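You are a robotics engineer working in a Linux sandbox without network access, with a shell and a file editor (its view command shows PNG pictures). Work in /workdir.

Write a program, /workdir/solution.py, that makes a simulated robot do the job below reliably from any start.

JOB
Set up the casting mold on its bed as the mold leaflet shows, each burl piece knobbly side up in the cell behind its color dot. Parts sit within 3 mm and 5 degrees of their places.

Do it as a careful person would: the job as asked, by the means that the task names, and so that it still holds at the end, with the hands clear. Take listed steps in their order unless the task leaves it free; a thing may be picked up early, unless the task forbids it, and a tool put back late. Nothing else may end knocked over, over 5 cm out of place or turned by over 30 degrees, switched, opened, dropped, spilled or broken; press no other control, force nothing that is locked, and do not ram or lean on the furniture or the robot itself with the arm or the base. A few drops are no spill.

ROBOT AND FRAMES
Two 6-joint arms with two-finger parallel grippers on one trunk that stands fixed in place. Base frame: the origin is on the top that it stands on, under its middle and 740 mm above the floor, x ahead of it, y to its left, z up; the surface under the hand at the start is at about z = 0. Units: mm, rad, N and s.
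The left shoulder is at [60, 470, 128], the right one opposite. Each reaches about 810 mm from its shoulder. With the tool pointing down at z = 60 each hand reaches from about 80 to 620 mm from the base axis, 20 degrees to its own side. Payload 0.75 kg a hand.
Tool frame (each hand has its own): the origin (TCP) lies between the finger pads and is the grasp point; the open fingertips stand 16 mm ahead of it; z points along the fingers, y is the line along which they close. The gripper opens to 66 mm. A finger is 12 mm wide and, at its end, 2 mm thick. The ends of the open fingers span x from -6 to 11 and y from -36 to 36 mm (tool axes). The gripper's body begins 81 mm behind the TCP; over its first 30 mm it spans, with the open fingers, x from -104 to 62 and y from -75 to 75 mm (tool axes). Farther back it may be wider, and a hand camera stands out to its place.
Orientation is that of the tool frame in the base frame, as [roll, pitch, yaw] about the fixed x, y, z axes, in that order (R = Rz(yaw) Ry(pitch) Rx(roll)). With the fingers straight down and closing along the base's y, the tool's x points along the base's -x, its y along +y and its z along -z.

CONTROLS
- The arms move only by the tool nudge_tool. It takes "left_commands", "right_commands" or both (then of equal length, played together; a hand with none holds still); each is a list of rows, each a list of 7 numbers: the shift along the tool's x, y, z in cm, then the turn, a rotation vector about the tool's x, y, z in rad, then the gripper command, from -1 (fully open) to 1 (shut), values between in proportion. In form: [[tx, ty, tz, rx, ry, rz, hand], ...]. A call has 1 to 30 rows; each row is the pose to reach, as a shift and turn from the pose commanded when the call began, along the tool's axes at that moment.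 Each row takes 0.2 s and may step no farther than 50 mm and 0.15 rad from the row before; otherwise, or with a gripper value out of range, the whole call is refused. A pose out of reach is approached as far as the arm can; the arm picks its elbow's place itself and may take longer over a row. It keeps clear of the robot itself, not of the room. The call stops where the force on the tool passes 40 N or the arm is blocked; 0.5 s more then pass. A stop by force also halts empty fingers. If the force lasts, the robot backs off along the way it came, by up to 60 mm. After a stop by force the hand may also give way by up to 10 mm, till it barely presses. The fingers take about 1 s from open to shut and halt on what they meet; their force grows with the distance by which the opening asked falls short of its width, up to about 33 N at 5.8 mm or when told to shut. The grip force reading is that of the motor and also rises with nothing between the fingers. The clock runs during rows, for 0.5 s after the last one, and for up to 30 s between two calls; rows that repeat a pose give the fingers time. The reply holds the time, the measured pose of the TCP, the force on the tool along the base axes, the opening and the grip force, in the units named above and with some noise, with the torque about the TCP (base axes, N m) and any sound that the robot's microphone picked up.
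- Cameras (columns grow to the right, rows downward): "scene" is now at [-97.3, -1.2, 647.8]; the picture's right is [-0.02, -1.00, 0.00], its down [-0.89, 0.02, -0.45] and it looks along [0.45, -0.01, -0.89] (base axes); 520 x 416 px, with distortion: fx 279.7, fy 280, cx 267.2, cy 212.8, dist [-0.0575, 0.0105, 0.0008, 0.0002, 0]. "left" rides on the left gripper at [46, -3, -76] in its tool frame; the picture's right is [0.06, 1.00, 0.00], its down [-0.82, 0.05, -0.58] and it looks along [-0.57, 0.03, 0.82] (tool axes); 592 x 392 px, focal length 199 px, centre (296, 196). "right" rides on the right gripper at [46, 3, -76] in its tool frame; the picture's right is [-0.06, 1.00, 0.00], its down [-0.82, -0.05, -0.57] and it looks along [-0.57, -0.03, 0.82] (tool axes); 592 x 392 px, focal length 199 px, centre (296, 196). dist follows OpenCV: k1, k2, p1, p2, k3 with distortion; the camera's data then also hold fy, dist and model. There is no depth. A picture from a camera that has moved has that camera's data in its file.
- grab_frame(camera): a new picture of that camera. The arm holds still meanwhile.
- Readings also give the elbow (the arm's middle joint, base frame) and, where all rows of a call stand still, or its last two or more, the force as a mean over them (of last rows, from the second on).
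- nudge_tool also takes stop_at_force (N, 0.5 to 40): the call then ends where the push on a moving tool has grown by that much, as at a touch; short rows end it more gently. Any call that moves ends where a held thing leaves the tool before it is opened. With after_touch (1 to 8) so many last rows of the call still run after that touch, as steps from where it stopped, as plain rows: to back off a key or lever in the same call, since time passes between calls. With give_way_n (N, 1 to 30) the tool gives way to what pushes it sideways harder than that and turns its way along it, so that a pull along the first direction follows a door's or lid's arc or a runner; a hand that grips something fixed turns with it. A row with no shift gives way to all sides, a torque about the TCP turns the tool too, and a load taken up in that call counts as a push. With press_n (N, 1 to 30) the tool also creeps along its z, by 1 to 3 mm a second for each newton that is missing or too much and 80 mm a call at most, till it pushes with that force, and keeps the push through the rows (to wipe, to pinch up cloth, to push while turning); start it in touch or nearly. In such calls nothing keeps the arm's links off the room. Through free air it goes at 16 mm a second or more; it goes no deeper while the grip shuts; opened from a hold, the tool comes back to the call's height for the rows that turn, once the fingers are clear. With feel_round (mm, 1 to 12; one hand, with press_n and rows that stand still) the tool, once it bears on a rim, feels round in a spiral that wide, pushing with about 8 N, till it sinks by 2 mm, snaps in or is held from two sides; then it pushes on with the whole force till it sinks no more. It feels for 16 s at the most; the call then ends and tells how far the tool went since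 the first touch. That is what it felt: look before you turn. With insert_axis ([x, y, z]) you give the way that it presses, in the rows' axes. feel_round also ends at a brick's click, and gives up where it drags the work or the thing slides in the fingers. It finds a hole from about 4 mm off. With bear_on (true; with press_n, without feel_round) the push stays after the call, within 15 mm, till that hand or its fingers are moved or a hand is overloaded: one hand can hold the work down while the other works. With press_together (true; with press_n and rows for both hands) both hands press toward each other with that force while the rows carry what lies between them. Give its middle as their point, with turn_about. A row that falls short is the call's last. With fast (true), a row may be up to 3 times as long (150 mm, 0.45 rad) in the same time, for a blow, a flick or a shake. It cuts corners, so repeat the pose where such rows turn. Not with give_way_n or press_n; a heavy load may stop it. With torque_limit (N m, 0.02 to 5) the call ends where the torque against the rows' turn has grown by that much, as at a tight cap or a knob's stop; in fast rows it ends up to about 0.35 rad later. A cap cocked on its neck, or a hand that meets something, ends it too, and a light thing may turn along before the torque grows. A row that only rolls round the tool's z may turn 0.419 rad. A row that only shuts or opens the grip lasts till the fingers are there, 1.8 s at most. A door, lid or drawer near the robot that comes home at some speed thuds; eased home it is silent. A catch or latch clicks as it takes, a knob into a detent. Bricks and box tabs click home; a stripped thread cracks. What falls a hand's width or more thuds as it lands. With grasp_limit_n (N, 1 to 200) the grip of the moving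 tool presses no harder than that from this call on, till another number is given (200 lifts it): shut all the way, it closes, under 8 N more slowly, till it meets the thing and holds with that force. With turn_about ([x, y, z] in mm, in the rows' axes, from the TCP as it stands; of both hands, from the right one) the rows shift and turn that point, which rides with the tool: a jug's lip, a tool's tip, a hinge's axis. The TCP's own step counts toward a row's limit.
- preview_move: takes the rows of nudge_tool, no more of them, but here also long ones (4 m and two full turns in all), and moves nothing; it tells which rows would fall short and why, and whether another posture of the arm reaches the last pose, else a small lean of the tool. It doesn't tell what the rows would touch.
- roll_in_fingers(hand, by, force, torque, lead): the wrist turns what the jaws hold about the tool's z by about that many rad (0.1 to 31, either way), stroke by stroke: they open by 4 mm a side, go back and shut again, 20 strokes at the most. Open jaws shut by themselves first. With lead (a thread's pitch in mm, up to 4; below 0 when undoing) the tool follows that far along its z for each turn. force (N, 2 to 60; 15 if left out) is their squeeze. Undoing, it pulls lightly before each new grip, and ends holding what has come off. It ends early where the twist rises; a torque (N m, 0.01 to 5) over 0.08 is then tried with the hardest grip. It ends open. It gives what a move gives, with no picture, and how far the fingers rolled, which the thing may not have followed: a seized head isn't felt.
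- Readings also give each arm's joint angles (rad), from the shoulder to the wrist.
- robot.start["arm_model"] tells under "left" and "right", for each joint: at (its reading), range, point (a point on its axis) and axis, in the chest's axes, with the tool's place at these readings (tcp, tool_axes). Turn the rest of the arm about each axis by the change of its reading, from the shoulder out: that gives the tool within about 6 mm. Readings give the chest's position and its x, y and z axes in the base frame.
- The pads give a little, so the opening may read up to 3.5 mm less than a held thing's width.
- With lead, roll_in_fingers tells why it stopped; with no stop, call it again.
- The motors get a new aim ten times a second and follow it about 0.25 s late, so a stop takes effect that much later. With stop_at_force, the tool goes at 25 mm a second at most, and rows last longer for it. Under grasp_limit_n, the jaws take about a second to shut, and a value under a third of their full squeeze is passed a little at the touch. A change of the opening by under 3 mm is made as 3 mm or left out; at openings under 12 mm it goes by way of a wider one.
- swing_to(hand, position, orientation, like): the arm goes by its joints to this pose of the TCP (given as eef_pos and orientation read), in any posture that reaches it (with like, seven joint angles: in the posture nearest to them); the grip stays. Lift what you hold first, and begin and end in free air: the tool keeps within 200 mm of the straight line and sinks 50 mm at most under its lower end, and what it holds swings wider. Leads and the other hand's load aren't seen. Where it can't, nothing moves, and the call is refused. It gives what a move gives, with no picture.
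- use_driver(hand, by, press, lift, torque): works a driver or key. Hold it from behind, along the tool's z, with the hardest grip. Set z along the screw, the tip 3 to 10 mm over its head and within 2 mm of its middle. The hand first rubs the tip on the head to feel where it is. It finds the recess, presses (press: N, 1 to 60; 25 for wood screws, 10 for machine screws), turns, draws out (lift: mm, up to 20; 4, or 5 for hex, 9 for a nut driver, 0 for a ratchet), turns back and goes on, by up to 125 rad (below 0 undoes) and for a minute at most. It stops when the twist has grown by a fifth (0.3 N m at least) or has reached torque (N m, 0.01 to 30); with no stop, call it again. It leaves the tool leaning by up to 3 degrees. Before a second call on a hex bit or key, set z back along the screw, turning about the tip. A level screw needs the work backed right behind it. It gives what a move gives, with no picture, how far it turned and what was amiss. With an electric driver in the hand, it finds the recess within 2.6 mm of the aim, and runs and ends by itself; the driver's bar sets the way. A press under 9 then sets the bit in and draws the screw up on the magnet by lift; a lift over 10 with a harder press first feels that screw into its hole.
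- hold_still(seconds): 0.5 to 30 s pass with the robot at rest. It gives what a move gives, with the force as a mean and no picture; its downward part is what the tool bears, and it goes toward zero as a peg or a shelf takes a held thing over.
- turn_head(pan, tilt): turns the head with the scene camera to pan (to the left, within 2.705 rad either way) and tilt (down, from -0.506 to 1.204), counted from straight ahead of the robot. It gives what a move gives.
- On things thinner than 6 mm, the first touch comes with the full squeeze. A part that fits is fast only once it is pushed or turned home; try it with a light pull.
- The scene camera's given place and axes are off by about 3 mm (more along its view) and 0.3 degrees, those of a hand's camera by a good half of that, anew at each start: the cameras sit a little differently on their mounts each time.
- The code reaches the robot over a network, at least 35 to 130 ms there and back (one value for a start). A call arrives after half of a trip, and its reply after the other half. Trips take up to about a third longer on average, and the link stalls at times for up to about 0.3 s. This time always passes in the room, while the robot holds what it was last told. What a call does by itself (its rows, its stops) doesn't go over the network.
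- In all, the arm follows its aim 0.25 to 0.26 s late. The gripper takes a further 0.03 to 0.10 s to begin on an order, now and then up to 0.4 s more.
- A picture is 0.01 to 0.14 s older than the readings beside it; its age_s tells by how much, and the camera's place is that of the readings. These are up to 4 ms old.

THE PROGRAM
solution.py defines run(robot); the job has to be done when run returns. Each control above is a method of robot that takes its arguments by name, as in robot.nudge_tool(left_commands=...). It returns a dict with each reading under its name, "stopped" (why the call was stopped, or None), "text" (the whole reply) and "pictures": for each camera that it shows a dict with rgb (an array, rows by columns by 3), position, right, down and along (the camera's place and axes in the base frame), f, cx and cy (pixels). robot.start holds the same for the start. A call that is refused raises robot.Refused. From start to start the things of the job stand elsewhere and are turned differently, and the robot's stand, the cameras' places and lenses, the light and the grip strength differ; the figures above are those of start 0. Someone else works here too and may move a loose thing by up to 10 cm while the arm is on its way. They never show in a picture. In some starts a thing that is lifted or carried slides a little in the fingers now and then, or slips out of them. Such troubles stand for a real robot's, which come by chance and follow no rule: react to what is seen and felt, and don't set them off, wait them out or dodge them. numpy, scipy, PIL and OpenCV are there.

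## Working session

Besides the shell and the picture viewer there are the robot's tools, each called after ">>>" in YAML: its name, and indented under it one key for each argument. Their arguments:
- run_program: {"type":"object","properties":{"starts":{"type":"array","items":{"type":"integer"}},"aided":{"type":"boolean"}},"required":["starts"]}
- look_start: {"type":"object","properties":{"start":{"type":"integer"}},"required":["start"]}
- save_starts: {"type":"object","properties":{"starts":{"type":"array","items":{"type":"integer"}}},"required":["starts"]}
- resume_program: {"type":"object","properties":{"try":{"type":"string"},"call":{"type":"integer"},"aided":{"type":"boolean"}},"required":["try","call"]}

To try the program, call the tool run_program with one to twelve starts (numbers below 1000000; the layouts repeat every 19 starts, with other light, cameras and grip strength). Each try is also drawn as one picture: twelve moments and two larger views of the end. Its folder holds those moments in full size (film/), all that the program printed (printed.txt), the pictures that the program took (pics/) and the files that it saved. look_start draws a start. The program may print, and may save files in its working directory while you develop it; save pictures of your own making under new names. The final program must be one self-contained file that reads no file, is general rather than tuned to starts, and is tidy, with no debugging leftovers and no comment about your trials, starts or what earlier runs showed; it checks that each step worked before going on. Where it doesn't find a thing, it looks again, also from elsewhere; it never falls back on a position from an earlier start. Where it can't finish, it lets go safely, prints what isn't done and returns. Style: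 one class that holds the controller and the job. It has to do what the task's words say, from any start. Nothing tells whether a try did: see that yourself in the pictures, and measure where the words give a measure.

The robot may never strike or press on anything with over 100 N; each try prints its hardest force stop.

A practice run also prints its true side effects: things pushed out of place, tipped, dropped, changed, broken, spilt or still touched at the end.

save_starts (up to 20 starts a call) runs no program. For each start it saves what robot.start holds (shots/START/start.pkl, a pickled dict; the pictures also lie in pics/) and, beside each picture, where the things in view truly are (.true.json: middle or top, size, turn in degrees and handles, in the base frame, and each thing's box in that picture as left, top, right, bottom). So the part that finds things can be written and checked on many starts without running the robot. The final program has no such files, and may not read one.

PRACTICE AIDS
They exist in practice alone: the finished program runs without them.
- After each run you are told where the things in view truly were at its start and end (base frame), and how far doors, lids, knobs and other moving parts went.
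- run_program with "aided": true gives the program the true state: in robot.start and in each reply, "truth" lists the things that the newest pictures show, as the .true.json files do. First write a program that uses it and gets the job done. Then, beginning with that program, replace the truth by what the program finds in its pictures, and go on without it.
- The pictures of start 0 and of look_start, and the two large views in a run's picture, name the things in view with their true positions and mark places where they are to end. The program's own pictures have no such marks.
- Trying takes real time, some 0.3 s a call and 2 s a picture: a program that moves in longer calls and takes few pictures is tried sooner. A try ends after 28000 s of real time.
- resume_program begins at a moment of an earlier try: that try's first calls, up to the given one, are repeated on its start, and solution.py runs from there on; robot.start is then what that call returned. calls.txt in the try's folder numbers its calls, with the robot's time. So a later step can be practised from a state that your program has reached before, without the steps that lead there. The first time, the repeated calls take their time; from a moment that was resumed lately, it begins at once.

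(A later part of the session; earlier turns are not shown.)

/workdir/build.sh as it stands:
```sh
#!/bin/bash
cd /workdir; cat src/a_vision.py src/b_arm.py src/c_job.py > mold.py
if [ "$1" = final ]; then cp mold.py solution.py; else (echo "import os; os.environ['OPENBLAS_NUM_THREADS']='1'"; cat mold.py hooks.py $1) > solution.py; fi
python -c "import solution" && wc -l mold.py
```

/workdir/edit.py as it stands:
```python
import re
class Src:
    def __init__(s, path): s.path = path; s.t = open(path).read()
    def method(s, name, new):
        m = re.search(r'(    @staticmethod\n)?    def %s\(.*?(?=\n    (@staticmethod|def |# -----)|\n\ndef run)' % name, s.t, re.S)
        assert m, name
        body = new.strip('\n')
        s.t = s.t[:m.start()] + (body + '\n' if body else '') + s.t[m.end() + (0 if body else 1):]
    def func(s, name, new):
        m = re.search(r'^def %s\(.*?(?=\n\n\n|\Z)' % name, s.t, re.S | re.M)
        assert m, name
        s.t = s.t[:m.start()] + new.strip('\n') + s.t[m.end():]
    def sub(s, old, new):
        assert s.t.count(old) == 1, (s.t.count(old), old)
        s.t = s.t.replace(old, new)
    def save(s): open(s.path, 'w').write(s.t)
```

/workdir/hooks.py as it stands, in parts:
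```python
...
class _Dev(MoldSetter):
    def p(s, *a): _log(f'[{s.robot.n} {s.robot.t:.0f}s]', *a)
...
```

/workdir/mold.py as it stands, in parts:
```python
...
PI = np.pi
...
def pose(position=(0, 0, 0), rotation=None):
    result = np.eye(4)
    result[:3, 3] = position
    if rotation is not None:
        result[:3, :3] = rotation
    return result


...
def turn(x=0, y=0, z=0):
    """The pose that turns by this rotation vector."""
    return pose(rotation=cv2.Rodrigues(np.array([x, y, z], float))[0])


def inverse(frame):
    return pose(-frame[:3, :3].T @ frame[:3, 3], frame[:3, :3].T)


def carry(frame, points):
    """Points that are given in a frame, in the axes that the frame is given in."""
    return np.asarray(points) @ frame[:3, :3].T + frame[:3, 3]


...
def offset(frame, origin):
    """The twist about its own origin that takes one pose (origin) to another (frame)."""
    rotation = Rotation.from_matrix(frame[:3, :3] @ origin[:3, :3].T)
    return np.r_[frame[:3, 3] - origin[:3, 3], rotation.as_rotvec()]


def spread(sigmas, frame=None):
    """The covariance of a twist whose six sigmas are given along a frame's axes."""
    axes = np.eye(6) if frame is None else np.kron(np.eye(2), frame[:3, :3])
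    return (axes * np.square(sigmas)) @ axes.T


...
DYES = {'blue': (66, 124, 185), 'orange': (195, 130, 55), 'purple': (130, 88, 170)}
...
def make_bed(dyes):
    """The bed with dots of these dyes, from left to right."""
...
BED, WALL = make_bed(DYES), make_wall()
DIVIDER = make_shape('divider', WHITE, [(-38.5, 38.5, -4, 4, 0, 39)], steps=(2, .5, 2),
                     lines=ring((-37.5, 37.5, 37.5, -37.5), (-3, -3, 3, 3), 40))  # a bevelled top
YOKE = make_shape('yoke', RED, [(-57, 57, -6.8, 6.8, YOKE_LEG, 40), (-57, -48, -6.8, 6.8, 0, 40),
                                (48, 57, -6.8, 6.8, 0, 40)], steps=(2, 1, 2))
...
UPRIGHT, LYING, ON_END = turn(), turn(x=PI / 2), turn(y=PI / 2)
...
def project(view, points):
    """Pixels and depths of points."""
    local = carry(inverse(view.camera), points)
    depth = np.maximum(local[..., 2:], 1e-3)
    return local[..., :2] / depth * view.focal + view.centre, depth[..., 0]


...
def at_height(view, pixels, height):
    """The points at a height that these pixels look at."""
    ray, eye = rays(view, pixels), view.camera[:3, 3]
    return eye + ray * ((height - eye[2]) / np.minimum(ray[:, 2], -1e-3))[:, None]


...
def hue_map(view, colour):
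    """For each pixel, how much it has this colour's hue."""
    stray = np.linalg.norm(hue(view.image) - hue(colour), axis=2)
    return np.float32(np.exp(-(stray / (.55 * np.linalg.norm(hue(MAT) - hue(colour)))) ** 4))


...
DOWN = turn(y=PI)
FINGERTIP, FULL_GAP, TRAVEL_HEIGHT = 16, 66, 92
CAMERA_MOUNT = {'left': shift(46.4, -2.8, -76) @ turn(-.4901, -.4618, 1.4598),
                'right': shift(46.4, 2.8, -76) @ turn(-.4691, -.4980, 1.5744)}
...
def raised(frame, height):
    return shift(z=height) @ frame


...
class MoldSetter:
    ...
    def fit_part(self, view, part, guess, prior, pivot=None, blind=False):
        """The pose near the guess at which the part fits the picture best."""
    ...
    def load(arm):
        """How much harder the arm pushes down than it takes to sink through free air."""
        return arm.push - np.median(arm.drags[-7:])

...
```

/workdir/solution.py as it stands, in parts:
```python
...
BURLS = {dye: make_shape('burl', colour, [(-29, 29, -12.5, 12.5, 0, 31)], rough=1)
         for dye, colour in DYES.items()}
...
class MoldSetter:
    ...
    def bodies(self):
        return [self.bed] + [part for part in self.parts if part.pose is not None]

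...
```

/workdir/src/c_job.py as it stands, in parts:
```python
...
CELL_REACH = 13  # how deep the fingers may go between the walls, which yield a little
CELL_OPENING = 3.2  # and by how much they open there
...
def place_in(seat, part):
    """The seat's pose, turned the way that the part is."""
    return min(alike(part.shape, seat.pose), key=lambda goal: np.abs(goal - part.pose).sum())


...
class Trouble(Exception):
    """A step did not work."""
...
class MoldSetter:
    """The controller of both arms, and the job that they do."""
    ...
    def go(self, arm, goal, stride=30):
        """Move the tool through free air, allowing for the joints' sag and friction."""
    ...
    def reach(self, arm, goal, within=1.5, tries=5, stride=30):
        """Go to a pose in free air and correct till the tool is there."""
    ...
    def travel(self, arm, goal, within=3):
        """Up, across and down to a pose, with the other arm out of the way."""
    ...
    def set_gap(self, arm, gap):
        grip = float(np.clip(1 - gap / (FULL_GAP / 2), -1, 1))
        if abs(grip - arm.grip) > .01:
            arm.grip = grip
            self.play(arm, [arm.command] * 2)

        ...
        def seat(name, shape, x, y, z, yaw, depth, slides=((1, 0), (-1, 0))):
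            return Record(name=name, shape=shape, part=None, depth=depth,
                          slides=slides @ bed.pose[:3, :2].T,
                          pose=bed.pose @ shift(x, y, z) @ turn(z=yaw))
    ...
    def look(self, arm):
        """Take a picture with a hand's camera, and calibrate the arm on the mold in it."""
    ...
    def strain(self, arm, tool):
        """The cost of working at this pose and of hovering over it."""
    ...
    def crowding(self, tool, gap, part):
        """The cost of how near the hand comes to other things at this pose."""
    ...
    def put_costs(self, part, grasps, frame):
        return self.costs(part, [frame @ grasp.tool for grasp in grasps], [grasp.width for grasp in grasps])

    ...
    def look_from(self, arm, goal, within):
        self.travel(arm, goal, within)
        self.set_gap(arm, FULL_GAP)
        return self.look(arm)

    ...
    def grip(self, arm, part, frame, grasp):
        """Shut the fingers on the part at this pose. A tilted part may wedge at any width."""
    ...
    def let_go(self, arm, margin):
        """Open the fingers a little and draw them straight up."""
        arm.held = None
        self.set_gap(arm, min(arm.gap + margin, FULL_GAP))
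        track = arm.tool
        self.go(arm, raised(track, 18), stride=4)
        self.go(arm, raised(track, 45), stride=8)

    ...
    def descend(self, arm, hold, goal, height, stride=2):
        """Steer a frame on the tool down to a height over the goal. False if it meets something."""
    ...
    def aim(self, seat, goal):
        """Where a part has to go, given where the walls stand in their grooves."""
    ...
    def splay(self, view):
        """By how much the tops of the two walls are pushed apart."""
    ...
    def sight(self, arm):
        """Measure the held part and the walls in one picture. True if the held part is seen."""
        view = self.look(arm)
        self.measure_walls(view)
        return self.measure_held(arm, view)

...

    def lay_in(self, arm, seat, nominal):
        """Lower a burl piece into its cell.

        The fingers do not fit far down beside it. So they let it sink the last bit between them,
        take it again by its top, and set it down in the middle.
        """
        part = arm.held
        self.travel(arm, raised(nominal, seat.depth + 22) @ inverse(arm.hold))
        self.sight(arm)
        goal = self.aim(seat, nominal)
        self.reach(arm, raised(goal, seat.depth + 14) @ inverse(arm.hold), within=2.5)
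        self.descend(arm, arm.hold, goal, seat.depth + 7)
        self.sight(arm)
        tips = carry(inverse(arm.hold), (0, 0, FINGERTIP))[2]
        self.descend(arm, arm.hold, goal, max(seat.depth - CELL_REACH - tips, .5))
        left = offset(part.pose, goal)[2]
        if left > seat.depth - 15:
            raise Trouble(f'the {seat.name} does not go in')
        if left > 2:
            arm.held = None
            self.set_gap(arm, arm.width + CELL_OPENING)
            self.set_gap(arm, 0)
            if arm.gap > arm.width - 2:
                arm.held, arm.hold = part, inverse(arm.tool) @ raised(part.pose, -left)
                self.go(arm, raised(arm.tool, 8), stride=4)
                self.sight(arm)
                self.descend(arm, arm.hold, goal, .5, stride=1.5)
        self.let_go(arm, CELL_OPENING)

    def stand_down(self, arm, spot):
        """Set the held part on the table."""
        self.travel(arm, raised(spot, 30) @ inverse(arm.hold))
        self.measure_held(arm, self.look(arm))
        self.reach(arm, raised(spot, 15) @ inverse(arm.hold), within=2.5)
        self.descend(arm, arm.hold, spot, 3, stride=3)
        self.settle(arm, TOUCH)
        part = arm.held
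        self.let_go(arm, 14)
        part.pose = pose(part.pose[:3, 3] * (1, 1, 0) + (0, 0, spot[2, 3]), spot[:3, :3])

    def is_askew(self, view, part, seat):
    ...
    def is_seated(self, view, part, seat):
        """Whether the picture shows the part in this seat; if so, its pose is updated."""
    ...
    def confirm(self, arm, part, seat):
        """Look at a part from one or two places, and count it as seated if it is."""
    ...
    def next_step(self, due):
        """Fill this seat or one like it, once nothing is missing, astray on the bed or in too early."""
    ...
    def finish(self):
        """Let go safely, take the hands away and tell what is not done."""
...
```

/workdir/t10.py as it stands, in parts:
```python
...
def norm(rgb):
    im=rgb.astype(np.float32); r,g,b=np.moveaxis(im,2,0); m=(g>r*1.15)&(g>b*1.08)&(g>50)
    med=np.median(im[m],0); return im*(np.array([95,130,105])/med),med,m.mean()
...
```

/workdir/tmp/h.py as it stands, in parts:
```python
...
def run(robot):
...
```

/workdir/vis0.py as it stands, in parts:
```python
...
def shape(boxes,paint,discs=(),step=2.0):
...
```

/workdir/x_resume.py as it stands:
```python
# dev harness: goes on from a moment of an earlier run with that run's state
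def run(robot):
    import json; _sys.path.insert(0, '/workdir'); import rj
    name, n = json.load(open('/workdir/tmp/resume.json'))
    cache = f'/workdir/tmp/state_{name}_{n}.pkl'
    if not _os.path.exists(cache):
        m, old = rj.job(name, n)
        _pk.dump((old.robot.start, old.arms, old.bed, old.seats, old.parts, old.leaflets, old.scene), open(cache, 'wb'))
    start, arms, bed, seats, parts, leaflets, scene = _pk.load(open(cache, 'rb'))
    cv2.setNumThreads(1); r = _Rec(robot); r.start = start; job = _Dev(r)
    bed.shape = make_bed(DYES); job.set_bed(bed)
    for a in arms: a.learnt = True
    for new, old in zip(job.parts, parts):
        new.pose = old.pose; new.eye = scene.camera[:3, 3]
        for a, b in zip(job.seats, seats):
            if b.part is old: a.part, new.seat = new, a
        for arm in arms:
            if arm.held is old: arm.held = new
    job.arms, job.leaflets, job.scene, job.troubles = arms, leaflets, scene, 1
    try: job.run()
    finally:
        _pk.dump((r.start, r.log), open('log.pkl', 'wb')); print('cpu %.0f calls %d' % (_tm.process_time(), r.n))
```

```bash
cd /workdir && cat > e60.py <<'EOF'
from edit import Src
s = Src('src/c_job.py')
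s.method('lay_in', '''
    def lay_in(self, arm, seat, nominal):
        """Lower a burl piece into its cell, as far as the fingers fit beside it, and let it go."""
        self.travel(arm, raised(nominal, seat.depth + 22) @ inverse(arm.hold))
        self.sight(arm)
        goal = self.aim(seat, nominal)
        self.reach(arm, raised(goal, seat.depth + 14) @ inverse(arm.hold), within=2.5)
        self.descend(arm, arm.hold, goal, seat.depth + 7)
        self.sight(arm)
        tips = carry(inverse(arm.hold), (0, 0, FINGERTIP))[2]
        height = max(seat.depth - CELL_REACH - tips, 0)
        if not self.descend(arm, arm.hold, goal, height + 6):
            raise Trouble(f'the {seat.name} does not go in')
        self.release_centred(arm, goal, height)

    def release_centred(self, arm, goal, height):
        """Let a burl piece go just above this height, at a moment when it is right over its goal."""
        for spare in (2.5, 1.2, 0, None) * 2 + (2.5, 1.2, 0):
            if spare is None:
                self.go(arm, raised(arm.tool, 7), stride=4)
                continue
            self.descend(arm, arm.hold, goal, height + spare, stride=1.5)
            if np.hypot(*offset(arm.held.pose, goal)[:2]) < .7:
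                break
        self.let_go(arm, CELL_OPENING)

    def centre(self, arm, part, seat):
        """Take a burl piece that stands in its cell by its top, and set it in the middle."""
        goal = self.aim(seat, place_in(seat, part))
        grasps = [grasp for grasp in self.grasps(part.shape, UPRIGHT, shared=False) if grasp.width > 50]
        grasp = grasps[self.put_costs(part, grasps, raised(goal, 12))[self.arms.index(arm)].argmin()]
        tool = part.pose @ grasp.tool
        tool = raised(tool, goal[2, 3] + seat.depth - CELL_REACH - carry(tool, (0, 0, FINGERTIP))[2])
        self.look_from(arm, raised(tool, 30), 2.5)
        self.set_gap(arm, grasp.width + CELL_OPENING)
        self.descend(arm, np.eye(4), tool, 0)
        self.grip(arm, part, part.pose, grasp)
        self.go(arm, raised(arm.tool, 7), stride=4)
        self.look(arm)
        self.release_centred(arm, goal, 0)

    def overhead(self, arm, seat):
        """A pose from which the hand's camera looks straight down into a seat."""
        def effort(tool):
            return (self.strain(arm, tool) + self.crowding(tool, FULL_GAP, None)
                    + 2 * np.linalg.norm(offset(tool, arm.tool)[3:]))
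        camera = pose(CAMERA_MOUNT[arm.name][:3, 3])
        return min((raised(seat.pose, 165) @ turn(z=yaw) @ turn(y=.17) @ DOWN @ inverse(camera)
                    for yaw in np.arange(8) * PI / 4), key=effort)
''')
s.save()
EOF
python e60.py
cat > x_centre.py <<'EOF'
# test harness: measures each burl from overhead, and centres it again three times
def _rel(s, part, seat): return offset(part.pose, place_in(seat, part)) * _DEG
_let = _Dev.let_go
def _let_go(s, arm, *a):
    if arm.held and arm.held.shape.kind == 'burl':
        s.est = arm.held.pose
    _let(s, arm, *a)
_Dev.let_go = _let_go
def _confirm(s, arm, part, seat):
    if part.shape.kind != 'burl': return MoldSetter.confirm(s, arm, part, seat)
    for k in range(4):
        est = offset(s.est, place_in(seat, part)) * _DEG
        view = s.look_from(arm, s.overhead(arm, seat), 8)
        ok = s.is_seated(view, part, seat)
        t = [t for t in s.robot.truth or [] if t['name'] == seat.name]
        s.p('OVER', seat.name[:3], k, ok, 'released', est[[0, 1, 2, 5]].round(1), 'seen', _rel(s, part, seat)[[0, 1, 2, 5]].round(1), 'truth', t and (t[0]['centre'], t[0]['yaw']), 'splay %.1f' % s.splay(view))
        if k < 3: s.centre(arm, part, seat)
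    seat.part, part.seat = part, seat
    return True
_Dev.confirm = _confirm
class _Stop(BaseException): pass
def _step(s, due):
    if due.shape is YOKE: raise _Stop
    MoldSetter.next_step(s, due)
_Dev.next_step = _step
def _run(s):
    try: MoldSetter.run(s)
    except _Stop: s.finish()
_Dev.run = _run
EOF
cat x_resume.py x_centre.py > tmp/h.py; ./build.sh tmp/h.py; cat tmp/resume.json
```

```text
1842 mold.py
["024_start22", 542]
```

>>> resume_program:
  try: "024_start22"
  call: 542
  aided: true

```text
start 22: the program ran to its end; ended at 4579 s after 2207 calls; force stops 0; side effects: none; picture: runs/043_start22/film.png
truly, at the start (base frame, mm): slotted side wall middle [443.0, 374.0, 23.0], turned -177.0 degrees; red clamp yoke middle [451.0, 270.0, 20.0], turned 128.0 degrees; slotted side wall middle [284.0, 268.0, 23.0], turned -72.0 degrees; red clamp yoke middle [394.0, 182.0, 20.0], turned 102.0 degrees; white mold divider middle [241.0, -157.0, 25.0], turned -86.0 degrees; white mold divider middle [245.0, -201.0, 25.0], turned -86.0 degrees; white mold divider middle [248.0, -245.0, 25.0], turned -86.0 degrees; white mold divider middle [251.0, -289.0, 25.0], turned -86.0 degrees; blue burl piece middle [337.0, -175.0, 17.0], turned 144.0 degrees; orange burl piece middle [459.0, -294.0, 17.0], turned 150.0 degrees; purple burl piece middle [417.0, -52.0, 17.0], turned -26.0 degrees; divider holder middle [246.0, -223.0, 8.0], turned -86.0 degrees; mold leaflet middle [580.0, -8.0, 133.0], turned -93.0 degrees
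truly, at the end (base frame, mm): slotted side wall middle [351.0, 50.0, 31.0], turned 90.0 degrees; red clamp yoke middle [451.0, 270.0, 20.0], turned 128.0 degrees; slotted side wall middle [269.0, 50.0, 31.0], turned -90.0 degrees; red clamp yoke middle [394.0, 182.0, 20.0], turned 102.0 degrees; white mold divider middle [309.0, -7.0, 34.0], turned -90.0 degrees; white mold divider middle [310.0, 69.0, 34.0], turned 90.0 degrees; white mold divider middle [310.0, 107.0, 34.0], turned 90.0 degrees; white mold divider middle [310.0, 31.0, 34.0], turned 90.0 degrees; blue burl piece middle [312.0, 88.0, 31.0], turned 90.0 degrees; orange burl piece middle [310.0, 51.0, 31.0], turned -90.0 degrees; purple burl piece middle [310.0, 11.0, 31.0], turned 90.0 degrees; white oil strainer middle [303.0, 540.0, 21.0], turned -90.0 degrees; small steel washer middle [245.0, 605.0, 21.0], turned -90.0 degrees; red exhaust valve middle [303.0, 585.0, 17.0], turned -90.0 degrees; short green vane middle [303.0, 630.0, 20.0], turned 0.0 degrees; pump parts board middle [275.0, 645.0, 12.0], turned -90.0 degrees
Trouble: the fingers missed the burl
Trouble: the fingers missed the burl
Trouble: the fingers missed the burl
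Not done: left yoke, right yoke
cpu 102 calls 2207
```

```bash
cd /workdir; grep -E "OVER|grip|RECOVER|plan" runs/043_start22/dbg.txt | cut -c1-200 | head -50
```

```text
[7 943s] plan burl [ 338. -174.] right [167.29  -3.07] cost 37 lean 10 w 58.0 1.5s
[12 958s] plan burl [ 338. -175.] right [167.29  -3.07] cost 37 lean 10 w 58.0 1.5s
[23 976s]   grip right 57.0 of 58.0 [-0.1  0.1 -0.6  0.4  0.  -0.1]
[40 1004s] plan burl [167.  -3.] left blue burl piece cost 20 lean 0 w 58.0 0.1s
[46 1017s] plan burl [167.  -3.] left blue burl piece cost 20 lean 0 w 58.0 0.1s
[57 1033s]   grip left 56.9 of 58.0 [-0.7 -0.9 -1.1 -0.1 -0.1  0.1]
[95 1090s] OVER blu 0 True released [ 0.2 -1.   8.6 -0.1] seen [-0.1 -0.6  0.   2. ] truth ([310.0, 88.0, 31.0], 92.0) splay -0.5
[116 1126s]   grip left 56.9 of 58.0 [-0.7  0.4  7.8  0.1 -0.2  0. ]
[130 1146s] OVER blu 1 True released [-0.1 -1.1  1.3 -0.1] seen [-0.8 -0.7  0.  -0. ] truth ([309.0, 88.0, 31.0], 90.0) splay -0.6
[150 1179s]   grip left 56.9 of 58.0 [-0.9 -0.1  7.5 -0.2 -0.1  0.1]
[168 1204s] OVER blu 2 True released [-0.  -0.3  0.6  0.1] seen [-0.5 -0.1  0.   0.1] truth ([310.0, 88.0, 31.0], 90.0) splay -0.7
[189 1239s]   grip left 56.9 of 58.0 [-0.5 -0.4  5.7 -0.2 -0.  -0. ]
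[232 1305s] OVER blu 3 True released [-0.1 -0.2  0.4 -0.1] seen [-0.8  0.   0.   0. ] truth ([309.0, 88.0, 31.0], 90.0) splay -0.7
[232 1305s] plan burl [ 459. -292.] right orange burl piece cost 51 lean 10 w 58.0 0.1s
[236 1318s] plan burl [ 460. -293.] right orange burl piece cost 51 lean 10 w 58.0 0.1s
[247 1335s]   grip right 56.9 of 58.0 [-0.2  0.1 -0.3  0.1 -0.2  0.1]
[291 1406s] OVER ora 0 True released [-0.5 -0.8  9.5  0. ] seen [ 0.9  1.2  0.  -0.4] truth ([310.0, 52.0, 31.0], 89.0) splay -0.3
[311 1441s]   grip right 56.9 of 58.0 [ 0.8  0.2  7.6 -0.1 -0.3  0. ]
[326 1462s] OVER ora 1 True released [-0.  -0.7  2.5 -0.4] seen [-4.1  0.1  5.9 -0.2] truth ([310.0, 50.0, 31.0], 89.0) splay -0.3
[356 1513s]   grip right 0.0 of 58.0 [19.3 -5.4  7.2  1.3 -1.  -1.5]
[356 1513s] RECOVER the fingers missed the burl 
[364 1528s] plan burl [307.  50.] left FALLEN cost inf lean 0 w 25.0 0.0s
[367 1531s] plan burl [300.  53.] left FALLEN cost inf lean 0 w 25.0 0.0s
[367 1531s] plan burl [310.  87.] left FALLEN cost inf lean 0 w 25.0 0.0s
[367 1531s] plan divider [311.  -7.] right FALLEN cost 13 lean 20 w 8.0 0.0s
[367 1531s] plan divider [311.  -7.] right FALLEN cost 13 lean 20 w 8.0 0.0s
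[384 1563s]   grip right 6.9 of 8.0 [-0.5  0.1 -1.5 -0.   0.1  0.1]
[427 1637s] plan burl [304.  50.] left FALLEN cost inf lean 0 w 25.0 0.0s
[433 1650s] OVER ora 0 True released [-0.  -0.7  2.5 -0.4] seen [-5.7  2.   0.  -0.1] truth ([304.0, 52.0, 31.0], 90.0) splay 0.3
[457 1690s]   grip left 0.0 of 58.0 [-0.6 -2.  17.2 -0.2 -0.3 -0.1]
[457 1690s] RECOVER the fingers missed the burl 
[466 1706s] plan burl [306.  52.] left FALLEN cost inf lean 0 w 25.0 0.0s
[472 1714s] OVER ora 0 True released [-0.  -0.7  2.5 -0.4] seen [-2.9  2.2  0.  -0.5] truth ([308.0, 52.0, 31.0], 90.0) splay 0.1
[488 1742s]   grip left 0.0 of 58.0 [-0.8 -0.6 15.5  0.1  0.  -0.2]
[488 1742s] RECOVER the fingers missed the burl 
[497 1758s] plan burl [308.  52.] left FALLEN cost inf lean 0 w 25.0 0.0s
[503 1765s] OVER ora 0 True released [-0.  -0.7  2.5 -0.4] seen [-2.7  2.   0.   0.1] truth ([308.0, 52.0, 31.0], 90.0) splay 0.2
[523 1797s]   grip left 56.9 of 58.0 [-0.9 -0.4  7.3 -0.2 -0.2 -0.5]
[565 1860s] OVER ora 1 True released [ 0.3 -0.6  0.8  0.4] seen [ 0.4 -1.1 -0.   1.1] truth ([310.0, 49.0, 31.0], 90.0) splay -0.1
[586 1893s]   grip left 56.9 of 58.0 [ 1.2  1.   7.3  0.1 -0.3 -0.1]
[598 1907s] OVER ora 2 True released [-0.3 -0.3  1.6  0.2] seen [-0.5  0.3  6.7 -0.9] truth ([310.0, 50.0, 31.0], 90.0) splay -0.2
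[619 1940s]   grip left 57.0 of 58.0 [-0.5 -0.3  1.   0.3 -0.3 -0.1]
[645 1979s] OVER ora 3 True released [ 0.5 -0.5  5.9  0. ] seen [ 0.6 -1.2 -0.   1. ] truth ([310.0, 49.0, 31.0], 91.0) splay -0.3
[645 1979s] plan burl [312.  49.] left FALLEN cost inf lean 0 w 25.0 0.0s
[645 1979s] plan burl [310.  88.] left FALLEN cost inf lean 0 w 25.0 0.0s
[645 1979s] plan divider [311.  31.] left FALLEN cost inf lean 0 w 8.0 0.0s
[645 1979s] plan divider [311.  69.] left FALLEN cost inf lean 0 w 8.0 0.0s
[645 1979s] plan divider [311. 106.] left FALLEN cost inf lean 0 w 8.0 0.0s
[645 1979s] plan wall [352.  50.] right FALLEN cost 18 lean -24 w 12.0 0.1s
[645 1979s] plan wall [352.  50.] right FALLEN cost 18 lean -24 w 12.0 0.1s
```

```bash
cd /workdir; grep -E "OVER" runs/043_start22/dbg.txt | tail -n +12 | cut -c1-170; awk -F'[][ ]' '$2>=326 && $2<=356' runs/043_start22/dbg.txt | cut -c1-130 | head -42; cat mont.py | head -30; ls runs/043_start22/dbg | grep -E "0130|0291|0326|0598"
```

```text
[503 1765s] OVER ora 0 True released [-0.  -0.7  2.5 -0.4] seen [-2.7  2.   0.   0.1] truth ([308.0, 52.0, 31.0], 90.0) splay 0.2
[565 1860s] OVER ora 1 True released [ 0.3 -0.6  0.8  0.4] seen [ 0.4 -1.1 -0.   1.1] truth ([310.0, 49.0, 31.0], 90.0) splay -0.1
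[598 1907s] OVER ora 2 True released [-0.3 -0.3  1.6  0.2] seen [-0.5  0.3  6.7 -0.9] truth ([310.0, 50.0, 31.0], 90.0) splay -0.2
[645 1979s] OVER ora 3 True released [ 0.5 -0.5  5.9  0. ] seen [ 0.6 -1.2 -0.   1. ] truth ([310.0, 49.0, 31.0], 91.0) splay -0.3
[1570 3548s] OVER blu 0 True released [-0.5 -0.4  8.2 -0.5] seen [-0.3 -1.   0.  -0.8] truth ([310.0, 88.0, 31.0], 89.0) splay -0.2
[1617 3622s] OVER blu 1 True released [-0.1 -1.2  2.3 -0.2] seen [ 0.  -1.   0.   0.1] truth ([310.0, 88.0, 31.0], 90.0) splay -0.8
[1676 3714s] OVER blu 2 True released [-0.5 -0.6  2.4 -0.2] seen [-0.4 -0.5  0.   2.1] truth ([310.0, 88.0, 31.0], 93.0) splay -0.9
[1751 3832s] OVER blu 3 True released [ 1.6 -1.6 -0.3 -0.4] seen [0.6 0.2 3.6 0. ] truth ([312.0, 88.0, 31.0], 90.0) splay -0.8
[1802 3913s] OVER ora 0 True released [-0.2 -0.6  7.9 -0.3] seen [-1.9  0.6  0.  -0.2] truth ([309.0, 52.0, 31.0], -90.0) splay -0.2
[1841 3974s] OVER ora 1 True released [-0.4 -1.   1.7 -0.5] seen [-0.4 -2.2  0.  -0.1] truth ([310.0, 50.0, 31.0], -90.0) splay -0.4
[1876 4026s] OVER ora 2 True released [-0.5 -0.7  2.7  0.2] seen [-0.1  1.5  0.  -0.8] truth ([310.0, 53.0, 31.0], -91.0) splay -0.3
[1932 4114s] OVER ora 3 True released [-0.1 -0.6  0.3 -0.3] seen [-0.3  0.2  0.  -0.1] truth ([310.0, 51.0, 31.0], -90.0) splay -0.4
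[1988 4210s] OVER pur 0 True released [ 0.3 -0.6 11.  -0.3] seen [1.2 2.1 4.8 1.1] truth ([310.0, 13.0, 31.0], 91.0) splay 0.0
[2084 4370s] OVER pur 1 True released [-0.9  0.1  3.6 -0.2] seen [ 0.7  0.4  4.1 -0.1] truth ([309.0, 12.0, 31.0], 90.0) splay 0.0
[2158 4490s] OVER pur 2 True released [ 0.1 -1.1  1.7 -0.5] seen [ 0.5  1.9  4.1 -0.2] truth ([310.0, 13.0, 31.0], 90.0) splay 0.2
[2205 4568s] OVER pur 3 True released [-0.4 -0.2  5.2 -0.1] seen [-0.  -1.2  3.9 -0.1] truth ([310.0, 11.0, 31.0], 90.0) splay 0.1
[326 1462s]   cal right True 663/756 [ 0.32  0.38  0.38 -0.07  0.09 -0.05]
[326 1462s] SEATED orange burl piece True ['54/81', '62/82'] 0.79 [-4.09  0.12  5.91 -0.18  8.55 -0.16]
[326 1462s]   SPLAY -0.3 ['201/208', '202/210', '95/99', '94/98']
[326 1462s] OVER ora 1 True released [-0.  -0.7  2.5 -0.4] seen [-4.1  0.1  5.9 -0.2] truth ([310.0, 50.0, 31.0], 89.0) splay -0.3
[330 1469s]   cal right True 505/597 [ 0.62 -0.15 -0.1   0.11  0.01  0.02]
[331 1471s]    descend (0,) {}
[332 1473s]     creep 0.0 -0.4 -2.0 0.0 0.0 -0.1 -> 0.4 0.1 29.3 0.2 0.1 0.2 load -2.1
[333 1474s]     creep -0.3 0.0 -2.0 0.0 0.0 -0.1 -> 0.3 -0.3 27.4 0.2 0.1 0.1 load -2.9
[334 1476s]     creep 0.0 0.2 -2.0 0.0 0.0 0.0 -> 0.5 0.2 27.8 0.4 -0.0 0.1 load 0.5
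[335 1478s]     creep -0.4 0.0 -2.0 0.0 0.0 0.0 -> 0.9 0.8 26.2 0.7 -0.1 -0.1 load -1.2
[336 1480s]     creep -0.6 -0.6 -2.0 -0.5 0.0 0.0 -> 0.6 -0.1 26.0 0.4 -0.1 0.0 load 0.7
[337 1481s]     creep -0.4 0.0 -2.0 0.0 0.0 0.0 -> 0.3 -0.7 24.5 0.3 -0.0 -0.1 load -0.6
[338 1483s]     creep -0.2 0.5 -2.0 0.0 0.0 0.0 -> 0.7 -0.0 24.8 0.4 -0.1 -0.1 load 0.2
[339 1484s]     creep -0.5 0.0 -2.0 0.0 0.0 0.0 -> 0.1 0.2 22.6 0.4 -0.2 -0.1 load 1.2
[340 1486s]     creep 0.0 0.0 -2.0 0.0 0.0 0.0 -> 0.2 0.6 22.3 0.4 -0.3 -0.1 load 2.3
[341 1488s]     creep 0.0 -0.4 -2.0 0.0 0.0 0.0 -> -0.4 -0.3 18.1 0.3 -0.2 -0.2 load 1.5
[342 1490s]     creep 0.3 0.0 -2.0 0.0 0.0 0.2 -> -0.1 0.2 18.1 0.4 -0.3 -0.2 load 2.2
[343 1491s]     creep 0.0 0.0 -2.0 0.0 0.0 0.2 -> -0.2 -0.4 15.8 0.3 -0.3 -0.2 load -0.8
[344 1493s]     creep 0.0 0.3 -2.0 0.0 0.0 0.2 -> 0.1 0.2 16.6 0.4 -0.4 -0.2 load -2.1
[345 1494s]     creep 0.0 0.0 -2.0 0.0 0.0 0.1 -> 0.6 0.8 16.4 0.6 -0.5 -0.1 load 2.9
[346 1496s]     creep -0.4 -0.6 -2.0 -0.4 0.4 0.0 -> 0.5 0.6 16.2 0.6 -0.6 0.2 load 1.6
[347 1498s]     creep -0.4 -0.4 -2.0 -0.4 0.4 -0.2 -> -0.5 -0.5 14.2 0.1 -0.3 0.3 load -1.8
[348 1499s]     creep 0.3 0.4 -2.0 0.0 0.0 -0.2 -> -0.3 0.0 12.8 0.1 -0.3 0.3 load 2.4
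[349 1501s]     creep 0.0 0.0 -2.0 0.0 0.0 -0.2 -> -0.9 0.3 11.6 0.0 0.0 0.1 load 0.5
[350 1503s]     creep 0.6 -0.2 -2.0 0.0 0.0 0.0 -> -0.7 0.8 10.3 0.2 -0.0 -0.1 load 5.7
[351 1505s]     creep 0.5 -0.6 -2.0 0.0 0.0 0.0 -> -0.8 0.4 8.5 0.0 0.1 -0.1 load 1.4
[352 1506s]     creep 0.5 -0.3 -2.0 0.0 0.0 0.0 -> -0.8 0.9 8.4 0.3 0.1 -0.1 load 2.0
[353 1508s]     creep 0.6 -0.6 -2.0 0.0 0.0 0.0 -> -1.1 1.0 5.5 0.3 0.1 0.0 load 5.1
[354 1510s]     creep 0.8 -0.7 -2.0 0.0 0.0 0.0 -> -1.0 1.0 5.3 0.3 0.1 0.0 load 6.2
[355 1511s]     creep 0.7 -0.7 -2.0 0.0 0.0 0.0 -> -0.8 1.1 5.2 0.6 0.1 -0.1 load 10.5
[356 1513s]   grip right 0.0 of 58.0 [19.3 -5.4  7.2  1.3 -1.  -1.5]
[356 1513s] RECOVER the fingers missed the burl 
import sys
from PIL import Image, ImageDraw
def mont(files,out,cols=3,scale=1):
    ims=[Image.open(f).convert('RGB') for f in files]
    w=max(i.width for i in ims); h=max(i.height for i in ims)
    w=int(w*scale);h=int(h*scale)
    W=Image.new('RGB',(w*cols,h*((len(ims)+cols-1)//cols)))
    for k,i in enumerate(ims):
        i=i.resize((int(i.width*scale),int(i.height*scale)),Image.LANCZOS)
        ImageDraw.Draw(i).text((3,3),files[k].split('/')[-1],fill=(255,255,0))
        W.paste(i,(w*(k%cols),h*(k//cols)))
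    W.save(out)
if __name__=='__main__':
    mont(sys.argv[4:],sys.argv[1],int(sys.argv[2]),float(sys.argv[3]))
0130_left.jpg
0130_seat.jpg
0291_right.jpg
0291_seat.jpg
0326_right.jpg
0326_seat.jpg
0598_left.jpg
0598_seat.jpg
```

```bash
cd /workdir && cat > t50.py <<'EOF'
import pickle,numpy as np,cv2,sys
st,log=pickle.load(open('runs/043_start22/log.pkl','rb'))
tiles=[]
for n in (130,291,326,598,1876,2084):
    r=log[n-1][2]; p=list(r['pictures'].values())[0]
    im=p['rgb'][50:190,216:376]
    tiles.append(cv2.resize(im[...,::-1],None,fx=3,fy=3,interpolation=cv2.INTER_CUBIC))
cv2.imwrite('tmp/v.png',np.vstack([np.hstack(tiles[:3]),np.hstack(tiles[3:])]))
EOF
python t50.py
```

```text
(no output)
```

View /workdir/tmp/v.png

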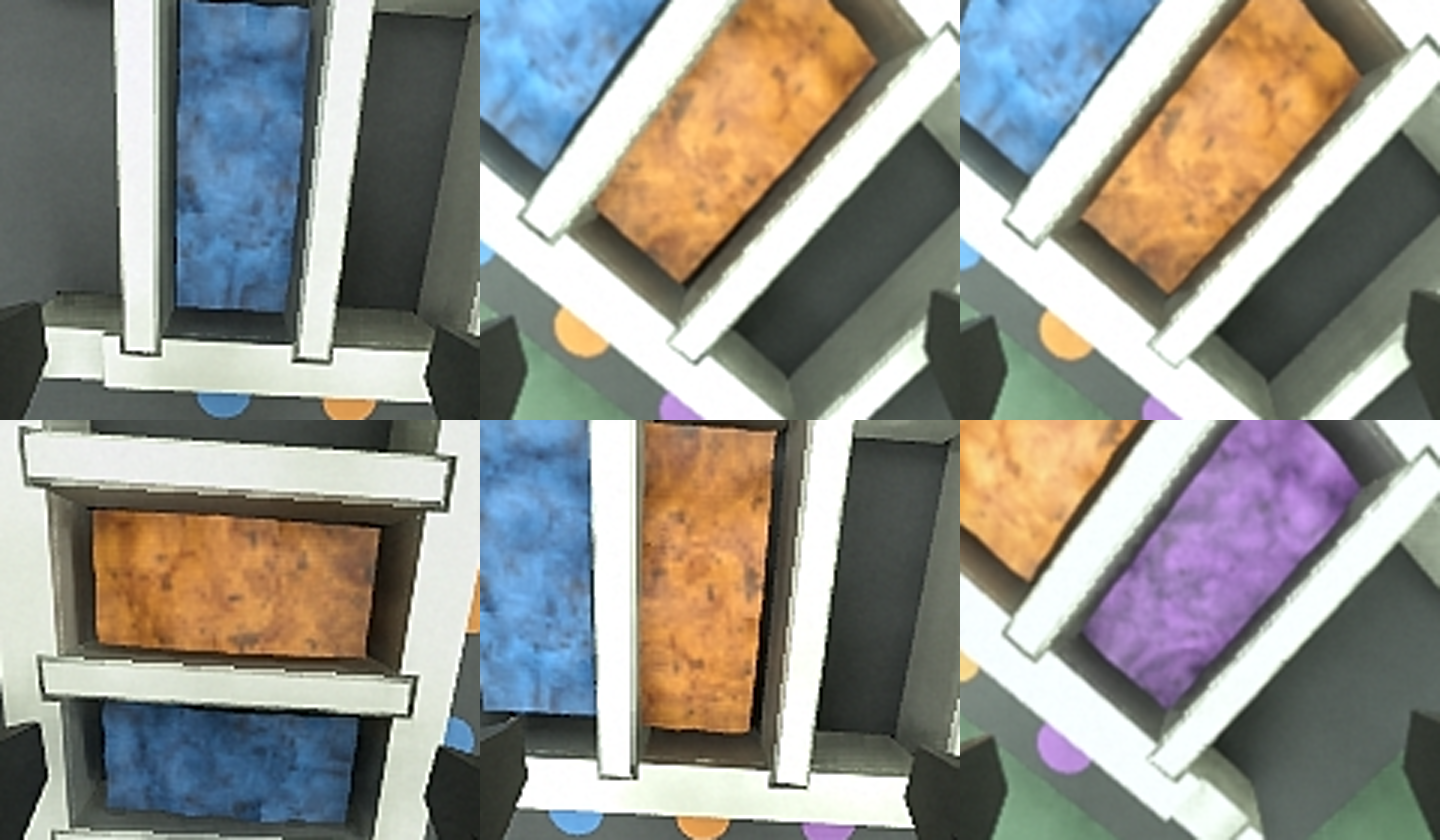

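```bash
cd /workdir && cat > t51.py <<'EOF'
"""t51.py RUN : replay a (harness) run and keep the views of burl seat checks -> tmp/over_RUN.pkl"""
import pickle, importlib.util, sys, os, copy
run=sys.argv[1]
start, log = pickle.load(open(f'/workdir/runs/{run}/log.pkl', 'rb'))
spec = importlib.util.spec_from_file_location('old', f'/workdir/runs/{run}/solution.py'); m = importlib.util.module_from_spec(spec); spec.loader.exec_module(m)
class End(BaseException): pass
class Fake:
    class Refused(Exception): pass
    def __init__(s): s.start = start; s.n = 0
    def __getattr__(s, name):
        def call(**kw):
            if s.n >= len(log) or log[s.n][0] != name: raise End
            s.n += 1; return log[s.n - 1][2]
        return call
m._log = m._overlay = lambda *a, **k: None
C=[]; inner=m._Dev.is_seated
def f(s, view, part, seat):
    if part.shape.kind=='burl':
        t=[t for t in s.robot.truth or [] if t['name']==seat.name]
        dye=seat.name.split()[0]
        C.append(dict(n=s.robot.n, view=copy.copy(view), dye=dye, goal=m.place_in(seat,part), bed=s.bed.pose, bodies=[(b.shape.kind,[d for d in m.DYES if b.shape is m.BURLS[d]],b.pose) for b in s.bodies() if b is not part], truth=t and t[0], est=getattr(s,'est',None), final=bool(part.seat)))
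    return inner(s, view, part, seat)
m._Dev.is_seated=f
os.chdir('/workdir/tmp')
try: m.run(Fake())
except End: pass
pickle.dump(C,open(f'/workdir/tmp/over_{run}.pkl','wb')); print(len(C))
EOF
time python t51.py 043_start22
```

```text
Trouble: the fingers missed the burl
Trouble: the fingers missed the burl
Trouble: the fingers missed the burl
Not done: left yoke, right yoke
cpu 101 calls 2207
27
real	1m15.817s
user	1m40.144s
sys	0m2.028s
```

```bash
cd /workdir && cat > t52.py <<'EOF'
import pickle,sys,numpy as np,cv2
import mold as m
from mold import *
np.set_printoptions(precision=1,suppress=True,linewidth=200)
def load(run):
    out=[]
    for c in pickle.load(open(f'tmp/over_{run}.pkl','rb')):
        job=MoldSetter.__new__(MoldSetter); job.bed=Record(shape=make_bed(DYES),pose=c['bed'])
        job.parts=[Record(shape={'wall':WALL,'divider':DIVIDER,'yoke':YOKE}.get(k) or BURLS[d[0]],pose=p) for k,d,p in c['bodies'] if k!='bed']
        c['job']=job; c['part']=Record(shape=BURLS[c['dye']],pose=c['goal'])
        t=c['truth']; y={'blue':38,'orange':0,'purple':-38}[c['dye']]
        c['true']=t and np.array([(t['centre'][0]-10+25)%50-25,(t['centre'][1]-y+25)%50-25])
        c['over']=np.hypot(*(c['view'].camera[:2,3]-c['goal'][:2,3]))<20
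        out.append(c)
    return out
if __name__=='__main__':
    C=[c for c in load(sys.argv[1]) if c['over']]
    tiles=[]
    for c in [c for c in C if c['n'] in (130,326,598,2084)]:
        v=c['view']; u=project(v,carry(c['goal'],[(0,0,31)]))[0][0].astype(int)
        sl=np.s_[max(u[1]-60,0):max(u[1]-60,0)+120,u[0]-60:u[0]+60]
        a=v.image[sl][...,::-1].clip(0,255).astype(np.uint8); b=np.uint8(255*hue_map(v,c['part'].shape.colour)[sl])
        tiles.append(np.vstack([cv2.resize(x,None,fx=3,fy=3,interpolation=cv2.INTER_CUBIC) for x in (a,cv2.merge([b]*3))]))
    cv2.imwrite('tmp/v.png',np.hstack(tiles))
EOF
python t52.py 043_start22
```

```text
(no output)
```

View /workdir/tmp/v.png

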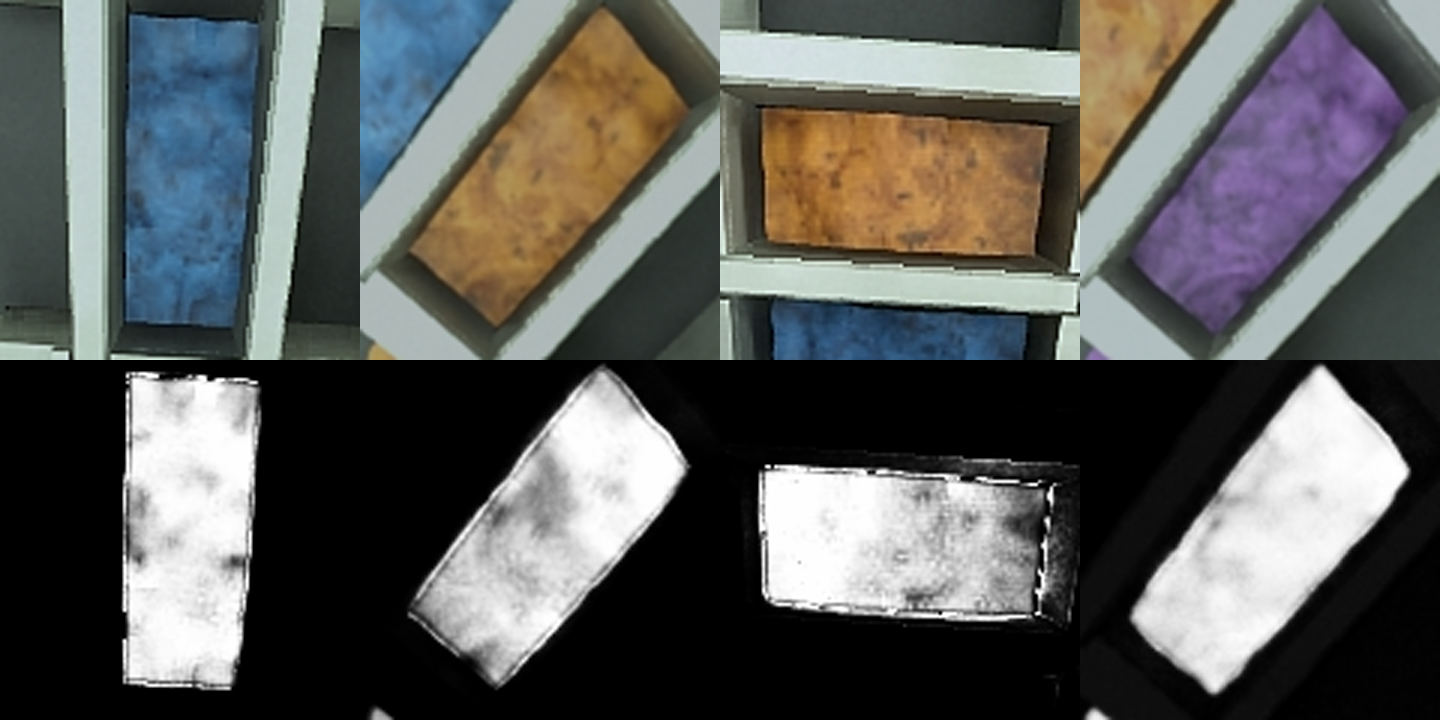

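```bash
cd /workdir && grep -E "(held|SLID) burl|OVER ... 0|plan burl.*piece" runs/043_start22/dbg.txt | cut -c1-170 | uniq | head -40
```

```text
[28 985s]   held burl ['94/110', '95/110'] change [ 0.6 -0.3  0.1] truth-est [-1.5 -0.1  1. ] tilt 0 (0)
[40 1004s] plan burl [167.  -3.] left blue burl piece cost 20 lean 0 w 58.0 0.1s
[46 1017s] plan burl [167.  -3.] left blue burl piece cost 20 lean 0 w 58.0 0.1s
[62 1040s]   held burl ['94/110', '93/110'] change [0.4 0.3 0.2] truth-est [-0.8  0.1  1.4] tilt 1 (1)
[68 1048s]   held burl ['95/110', '95/110'] change [0. 0. 0.] truth-est [-1.   0.   0.9] tilt 1 (0)
[95 1090s] OVER blu 0 True released [ 0.2 -1.   8.6 -0.1] seen [-0.1 -0.6  0.   2. ] truth ([310.0, 88.0, 31.0], 92.0) splay -0.5
[232 1305s] plan burl [ 459. -292.] right orange burl piece cost 51 lean 10 w 58.0 0.1s
[236 1318s] plan burl [ 460. -293.] right orange burl piece cost 51 lean 10 w 58.0 0.1s
[253 1345s]   held burl ['78/110', '78/110'] change [0.6 0.5 0.4] truth-est [-1.3  0.   1.4] tilt 1 (1)
[256 1348s]   held burl ['82/110', '81/110'] change [0.2 0.4 0.4] truth-est [-0.8  0.4  2.7] tilt 1 (1)
[291 1406s] OVER ora 0 True released [-0.5 -0.8  9.5  0. ] seen [ 0.9  1.2  0.  -0.4] truth ([310.0, 52.0, 31.0], 89.0) splay -0.3
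[433 1650s] OVER ora 0 True released [-0.  -0.7  2.5 -0.4] seen [-5.7  2.   0.  -0.1] truth ([304.0, 52.0, 31.0], 90.0) splay 0.3
[472 1714s] OVER ora 0 True released [-0.  -0.7  2.5 -0.4] seen [-2.9  2.2  0.  -0.5] truth ([308.0, 52.0, 31.0], 90.0) splay 0.1
[503 1765s] OVER ora 0 True released [-0.  -0.7  2.5 -0.4] seen [-2.7  2.   0.   0.1] truth ([308.0, 52.0, 31.0], 90.0) splay 0.2
[812 2262s]   SLID burl ['35/110', '41/110'] change [ 3.  -1.8  0.1] truth-est [0.6 0.  0.2] tilt 16 (0)
[862 2352s]   held burl ['86/110', '87/110'] change [-0.3  0.1  0. ] truth-est [-1.8  0.8  0.1] tilt 2 (0)
[1512 3455s] plan burl [ 94. 162.] left blue burl piece cost 26 lean 0 w 58.0 0.1s
[1517 3465s] plan burl [ 92. 161.] left blue burl piece cost 26 lean 0 w 58.0 0.1s
[1532 3489s]   held burl ['91/110', '91/110'] change [-0.2 -0.2 -0.1] truth-est [-1.1  0.5  1.1] tilt 0 (0)
[1537 3496s]   held burl ['86/110', '86/110'] change [-0.1  0.1 -0. ] truth-est [-0.6  1.3  0.6] tilt 0 (0)
[1570 3548s] OVER blu 0 True released [-0.5 -0.4  8.2 -0.5] seen [-0.3 -1.   0.  -0.8] truth ([310.0, 88.0, 31.0], 89.0) splay -0.2
[1751 3832s] plan burl [115.  93.] left orange burl piece cost 24 lean 0 w 58.0 0.1s
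[1754 3839s] plan burl [114.  91.] left orange burl piece cost 25 lean 0 w 58.0 0.1s
[1769 3862s]   held burl ['88/110', '90/110'] change [0.  0.4 0. ] truth-est [-1.4  1.7  0.2] tilt 1 (0)
[1774 3868s]   held burl ['86/110', '87/110'] change [-0.2  0.1 -0.1] truth-est [-1.4  1.7  0.4] tilt 0 (0)
[1802 3913s] OVER ora 0 True released [-0.2 -0.6  7.9 -0.3] seen [-1.9  0.6  0.  -0.2] truth ([309.0, 52.0, 31.0], -90.0) splay -0.2
[1932 4114s] plan burl [419. -52.] right purple burl piece cost 50 lean -12 w 58.0 0.1s
[1938 4132s] plan burl [418. -53.] right purple burl piece cost 50 lean -12 w 58.0 0.1s
[1955 4161s]   held burl ['66/110', '65/110'] change [0.  0.1 0.2] truth-est [-1.3  2.7  1.4] tilt 0 (0)
[1961 4169s]   held burl ['75/110', '75/110'] change [0.5 0.3 0.7] truth-est [-1.1  1.7  1.6] tilt 0 (1)
[1988 4210s] OVER pur 0 True released [ 0.3 -0.6 11.  -0.3] seen [1.2 2.1 4.8 1.1] truth ([310.0, 13.0, 31.0], 91.0) splay 0.0
```

```bash
cd /workdir && cat > t53.py <<'EOF'
from t52 import *
C=[c for c in load(sys.argv[1]) if c['over'] and c['true'] is not None]
def rect(c):
    v=c['view']; g=c['goal']; sh=c['part'].shape
    mask=hue_map(v,sh.colour)>.5
    px=np.argwhere(mask)[:,::-1].astype(float)
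    sp=carry(inverse(g),at_height(v,px,g[2,3]+31))[:,:2]
    sp=sp[(np.abs(sp)<(36,16)).all(1)]
    lo,hi=np.percentile(sp,(3,97),axis=0)
    return g[:2,:2]@((lo+hi)/2)
R=[]
for c in C:
    g=c['goal']; row=[]
    for sig in ((2,2,.1,.002,.002,.04),(2,2,4,.002,.002,.04)):
        f=c['job'].fit_part(c['view'],c['part'],g,spread(sig,g)); e=offset(f.pose,g); row+=list(e[:2]-c['true'])
    row+=list(rect(c)-c['true']); R.append(row)
    print(c['n'],c['dye'][:3],c['true'],np.array(row),'z %.1f %.2f'%(e[2],f.share))
R=np.array(R); print('mean',R.mean(0).round(2).tolist(),'sd',R.std(0).round(2).tolist())
EOF
python t53.py 043_start22
```

```text
95 blu [0. 0.] [-0.1 -0.6 -0.1 -0.6  0.2 -0.4] z 3.1 0.91
130 blu [-1.  0.] [ 0.2 -0.7  0.2 -0.7  0.8 -0.8] z 2.1 0.92
168 blu [0. 0.] [-0.5 -0.1 -0.6 -0.2 -0.1 -0.2] z 2.5 0.91
232 blu [-1.  0.] [ 0.2  0.   0.2 -0.   0.8  0. ] z 2.6 0.90
291 ora [0. 2.] [ 0.9 -0.8 -0.1 -1.   1.2 -1. ] z 3.7 0.87
326 ora [0. 0.] [ 0.7  0.8 -1.7 -0.1  1.3 -0. ] z 9.4 0.75
433 ora [-6.  2.] [ 0.3 -0.   0.1 -0.1  2.2 -0.1] z 1.1 0.75
472 ora [-2.  2.] [-0.9  0.2 -1.   0.2  0.8  0.1] z 0.8 0.83
503 ora [-2.  2.] [-0.7  0.  -0.8  0.   0.7 -0. ] z 1.1 0.84
565 ora [ 0. -1.] [ 0.4 -0.1  0.4 -0.1  0.8  0.4] z -0.4 0.69
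598 ora [0. 0.] [-0.   0.3 -1.5  0.8  0.6  0.6] z 6.6 0.78
645 ora [ 0. -1.] [ 0.6 -0.2  0.3 -0.2  1.2  0.1] z 1.0 0.74
1570 blu [0. 0.] [-0.3 -1.  -0.4 -1.1  0.2 -1.1] z 2.0 0.91
1617 blu [0. 0.] [ 0.  -1.  -0.1 -1.1  0.5 -1.1] z 2.6 0.91
1676 blu [0. 0.] [-0.4 -0.5 -0.3 -0.5  0.2 -0.5] z 2.3 0.90
1751 blu [2. 0.] [ 0.2 -0.3 -0.2 -0.6  0.5 -0.5] z 3.5 0.87
1802 ora [-1.  2.] [-0.9 -1.4 -0.9 -1.4 -0.8 -1.5] z 0.3 0.89
1841 ora [0. 0.] [-0.4 -2.2 -0.3 -2.2 -0.6 -1.9] z 0.6 0.81
1876 ora [0. 3.] [-0.1 -1.5 -0.1 -1.6 -0.5 -1.6] z 0.7 0.86
1932 ora [0. 1.] [-0.3 -0.8 -0.2 -0.9 -0.4 -0.9] z 1.3 0.78
1988 pur [0. 1.] [-0.2 -0.8 -0.4 -1.3 -0.2 -1.1] z 4.7 0.91
2084 pur [-1.  0.] [ 0.7 -0.2  0.3 -0.5  1.  -0.5] z 4.0 0.87
2158 pur [0. 1.] [-0.  -1.1 -0.3 -1.3  0.3 -1.3] z 4.1 0.88
2205 pur [ 0. -1.] [ 0.2  0.2 -0.1 -0.1  0.6 -0.2] z 3.9 0.89
mean [-0.02, -0.5, -0.32, -0.6, 0.47, -0.56] sd [0.48, 0.66, 0.53, 0.66, 0.68, 0.65]
```

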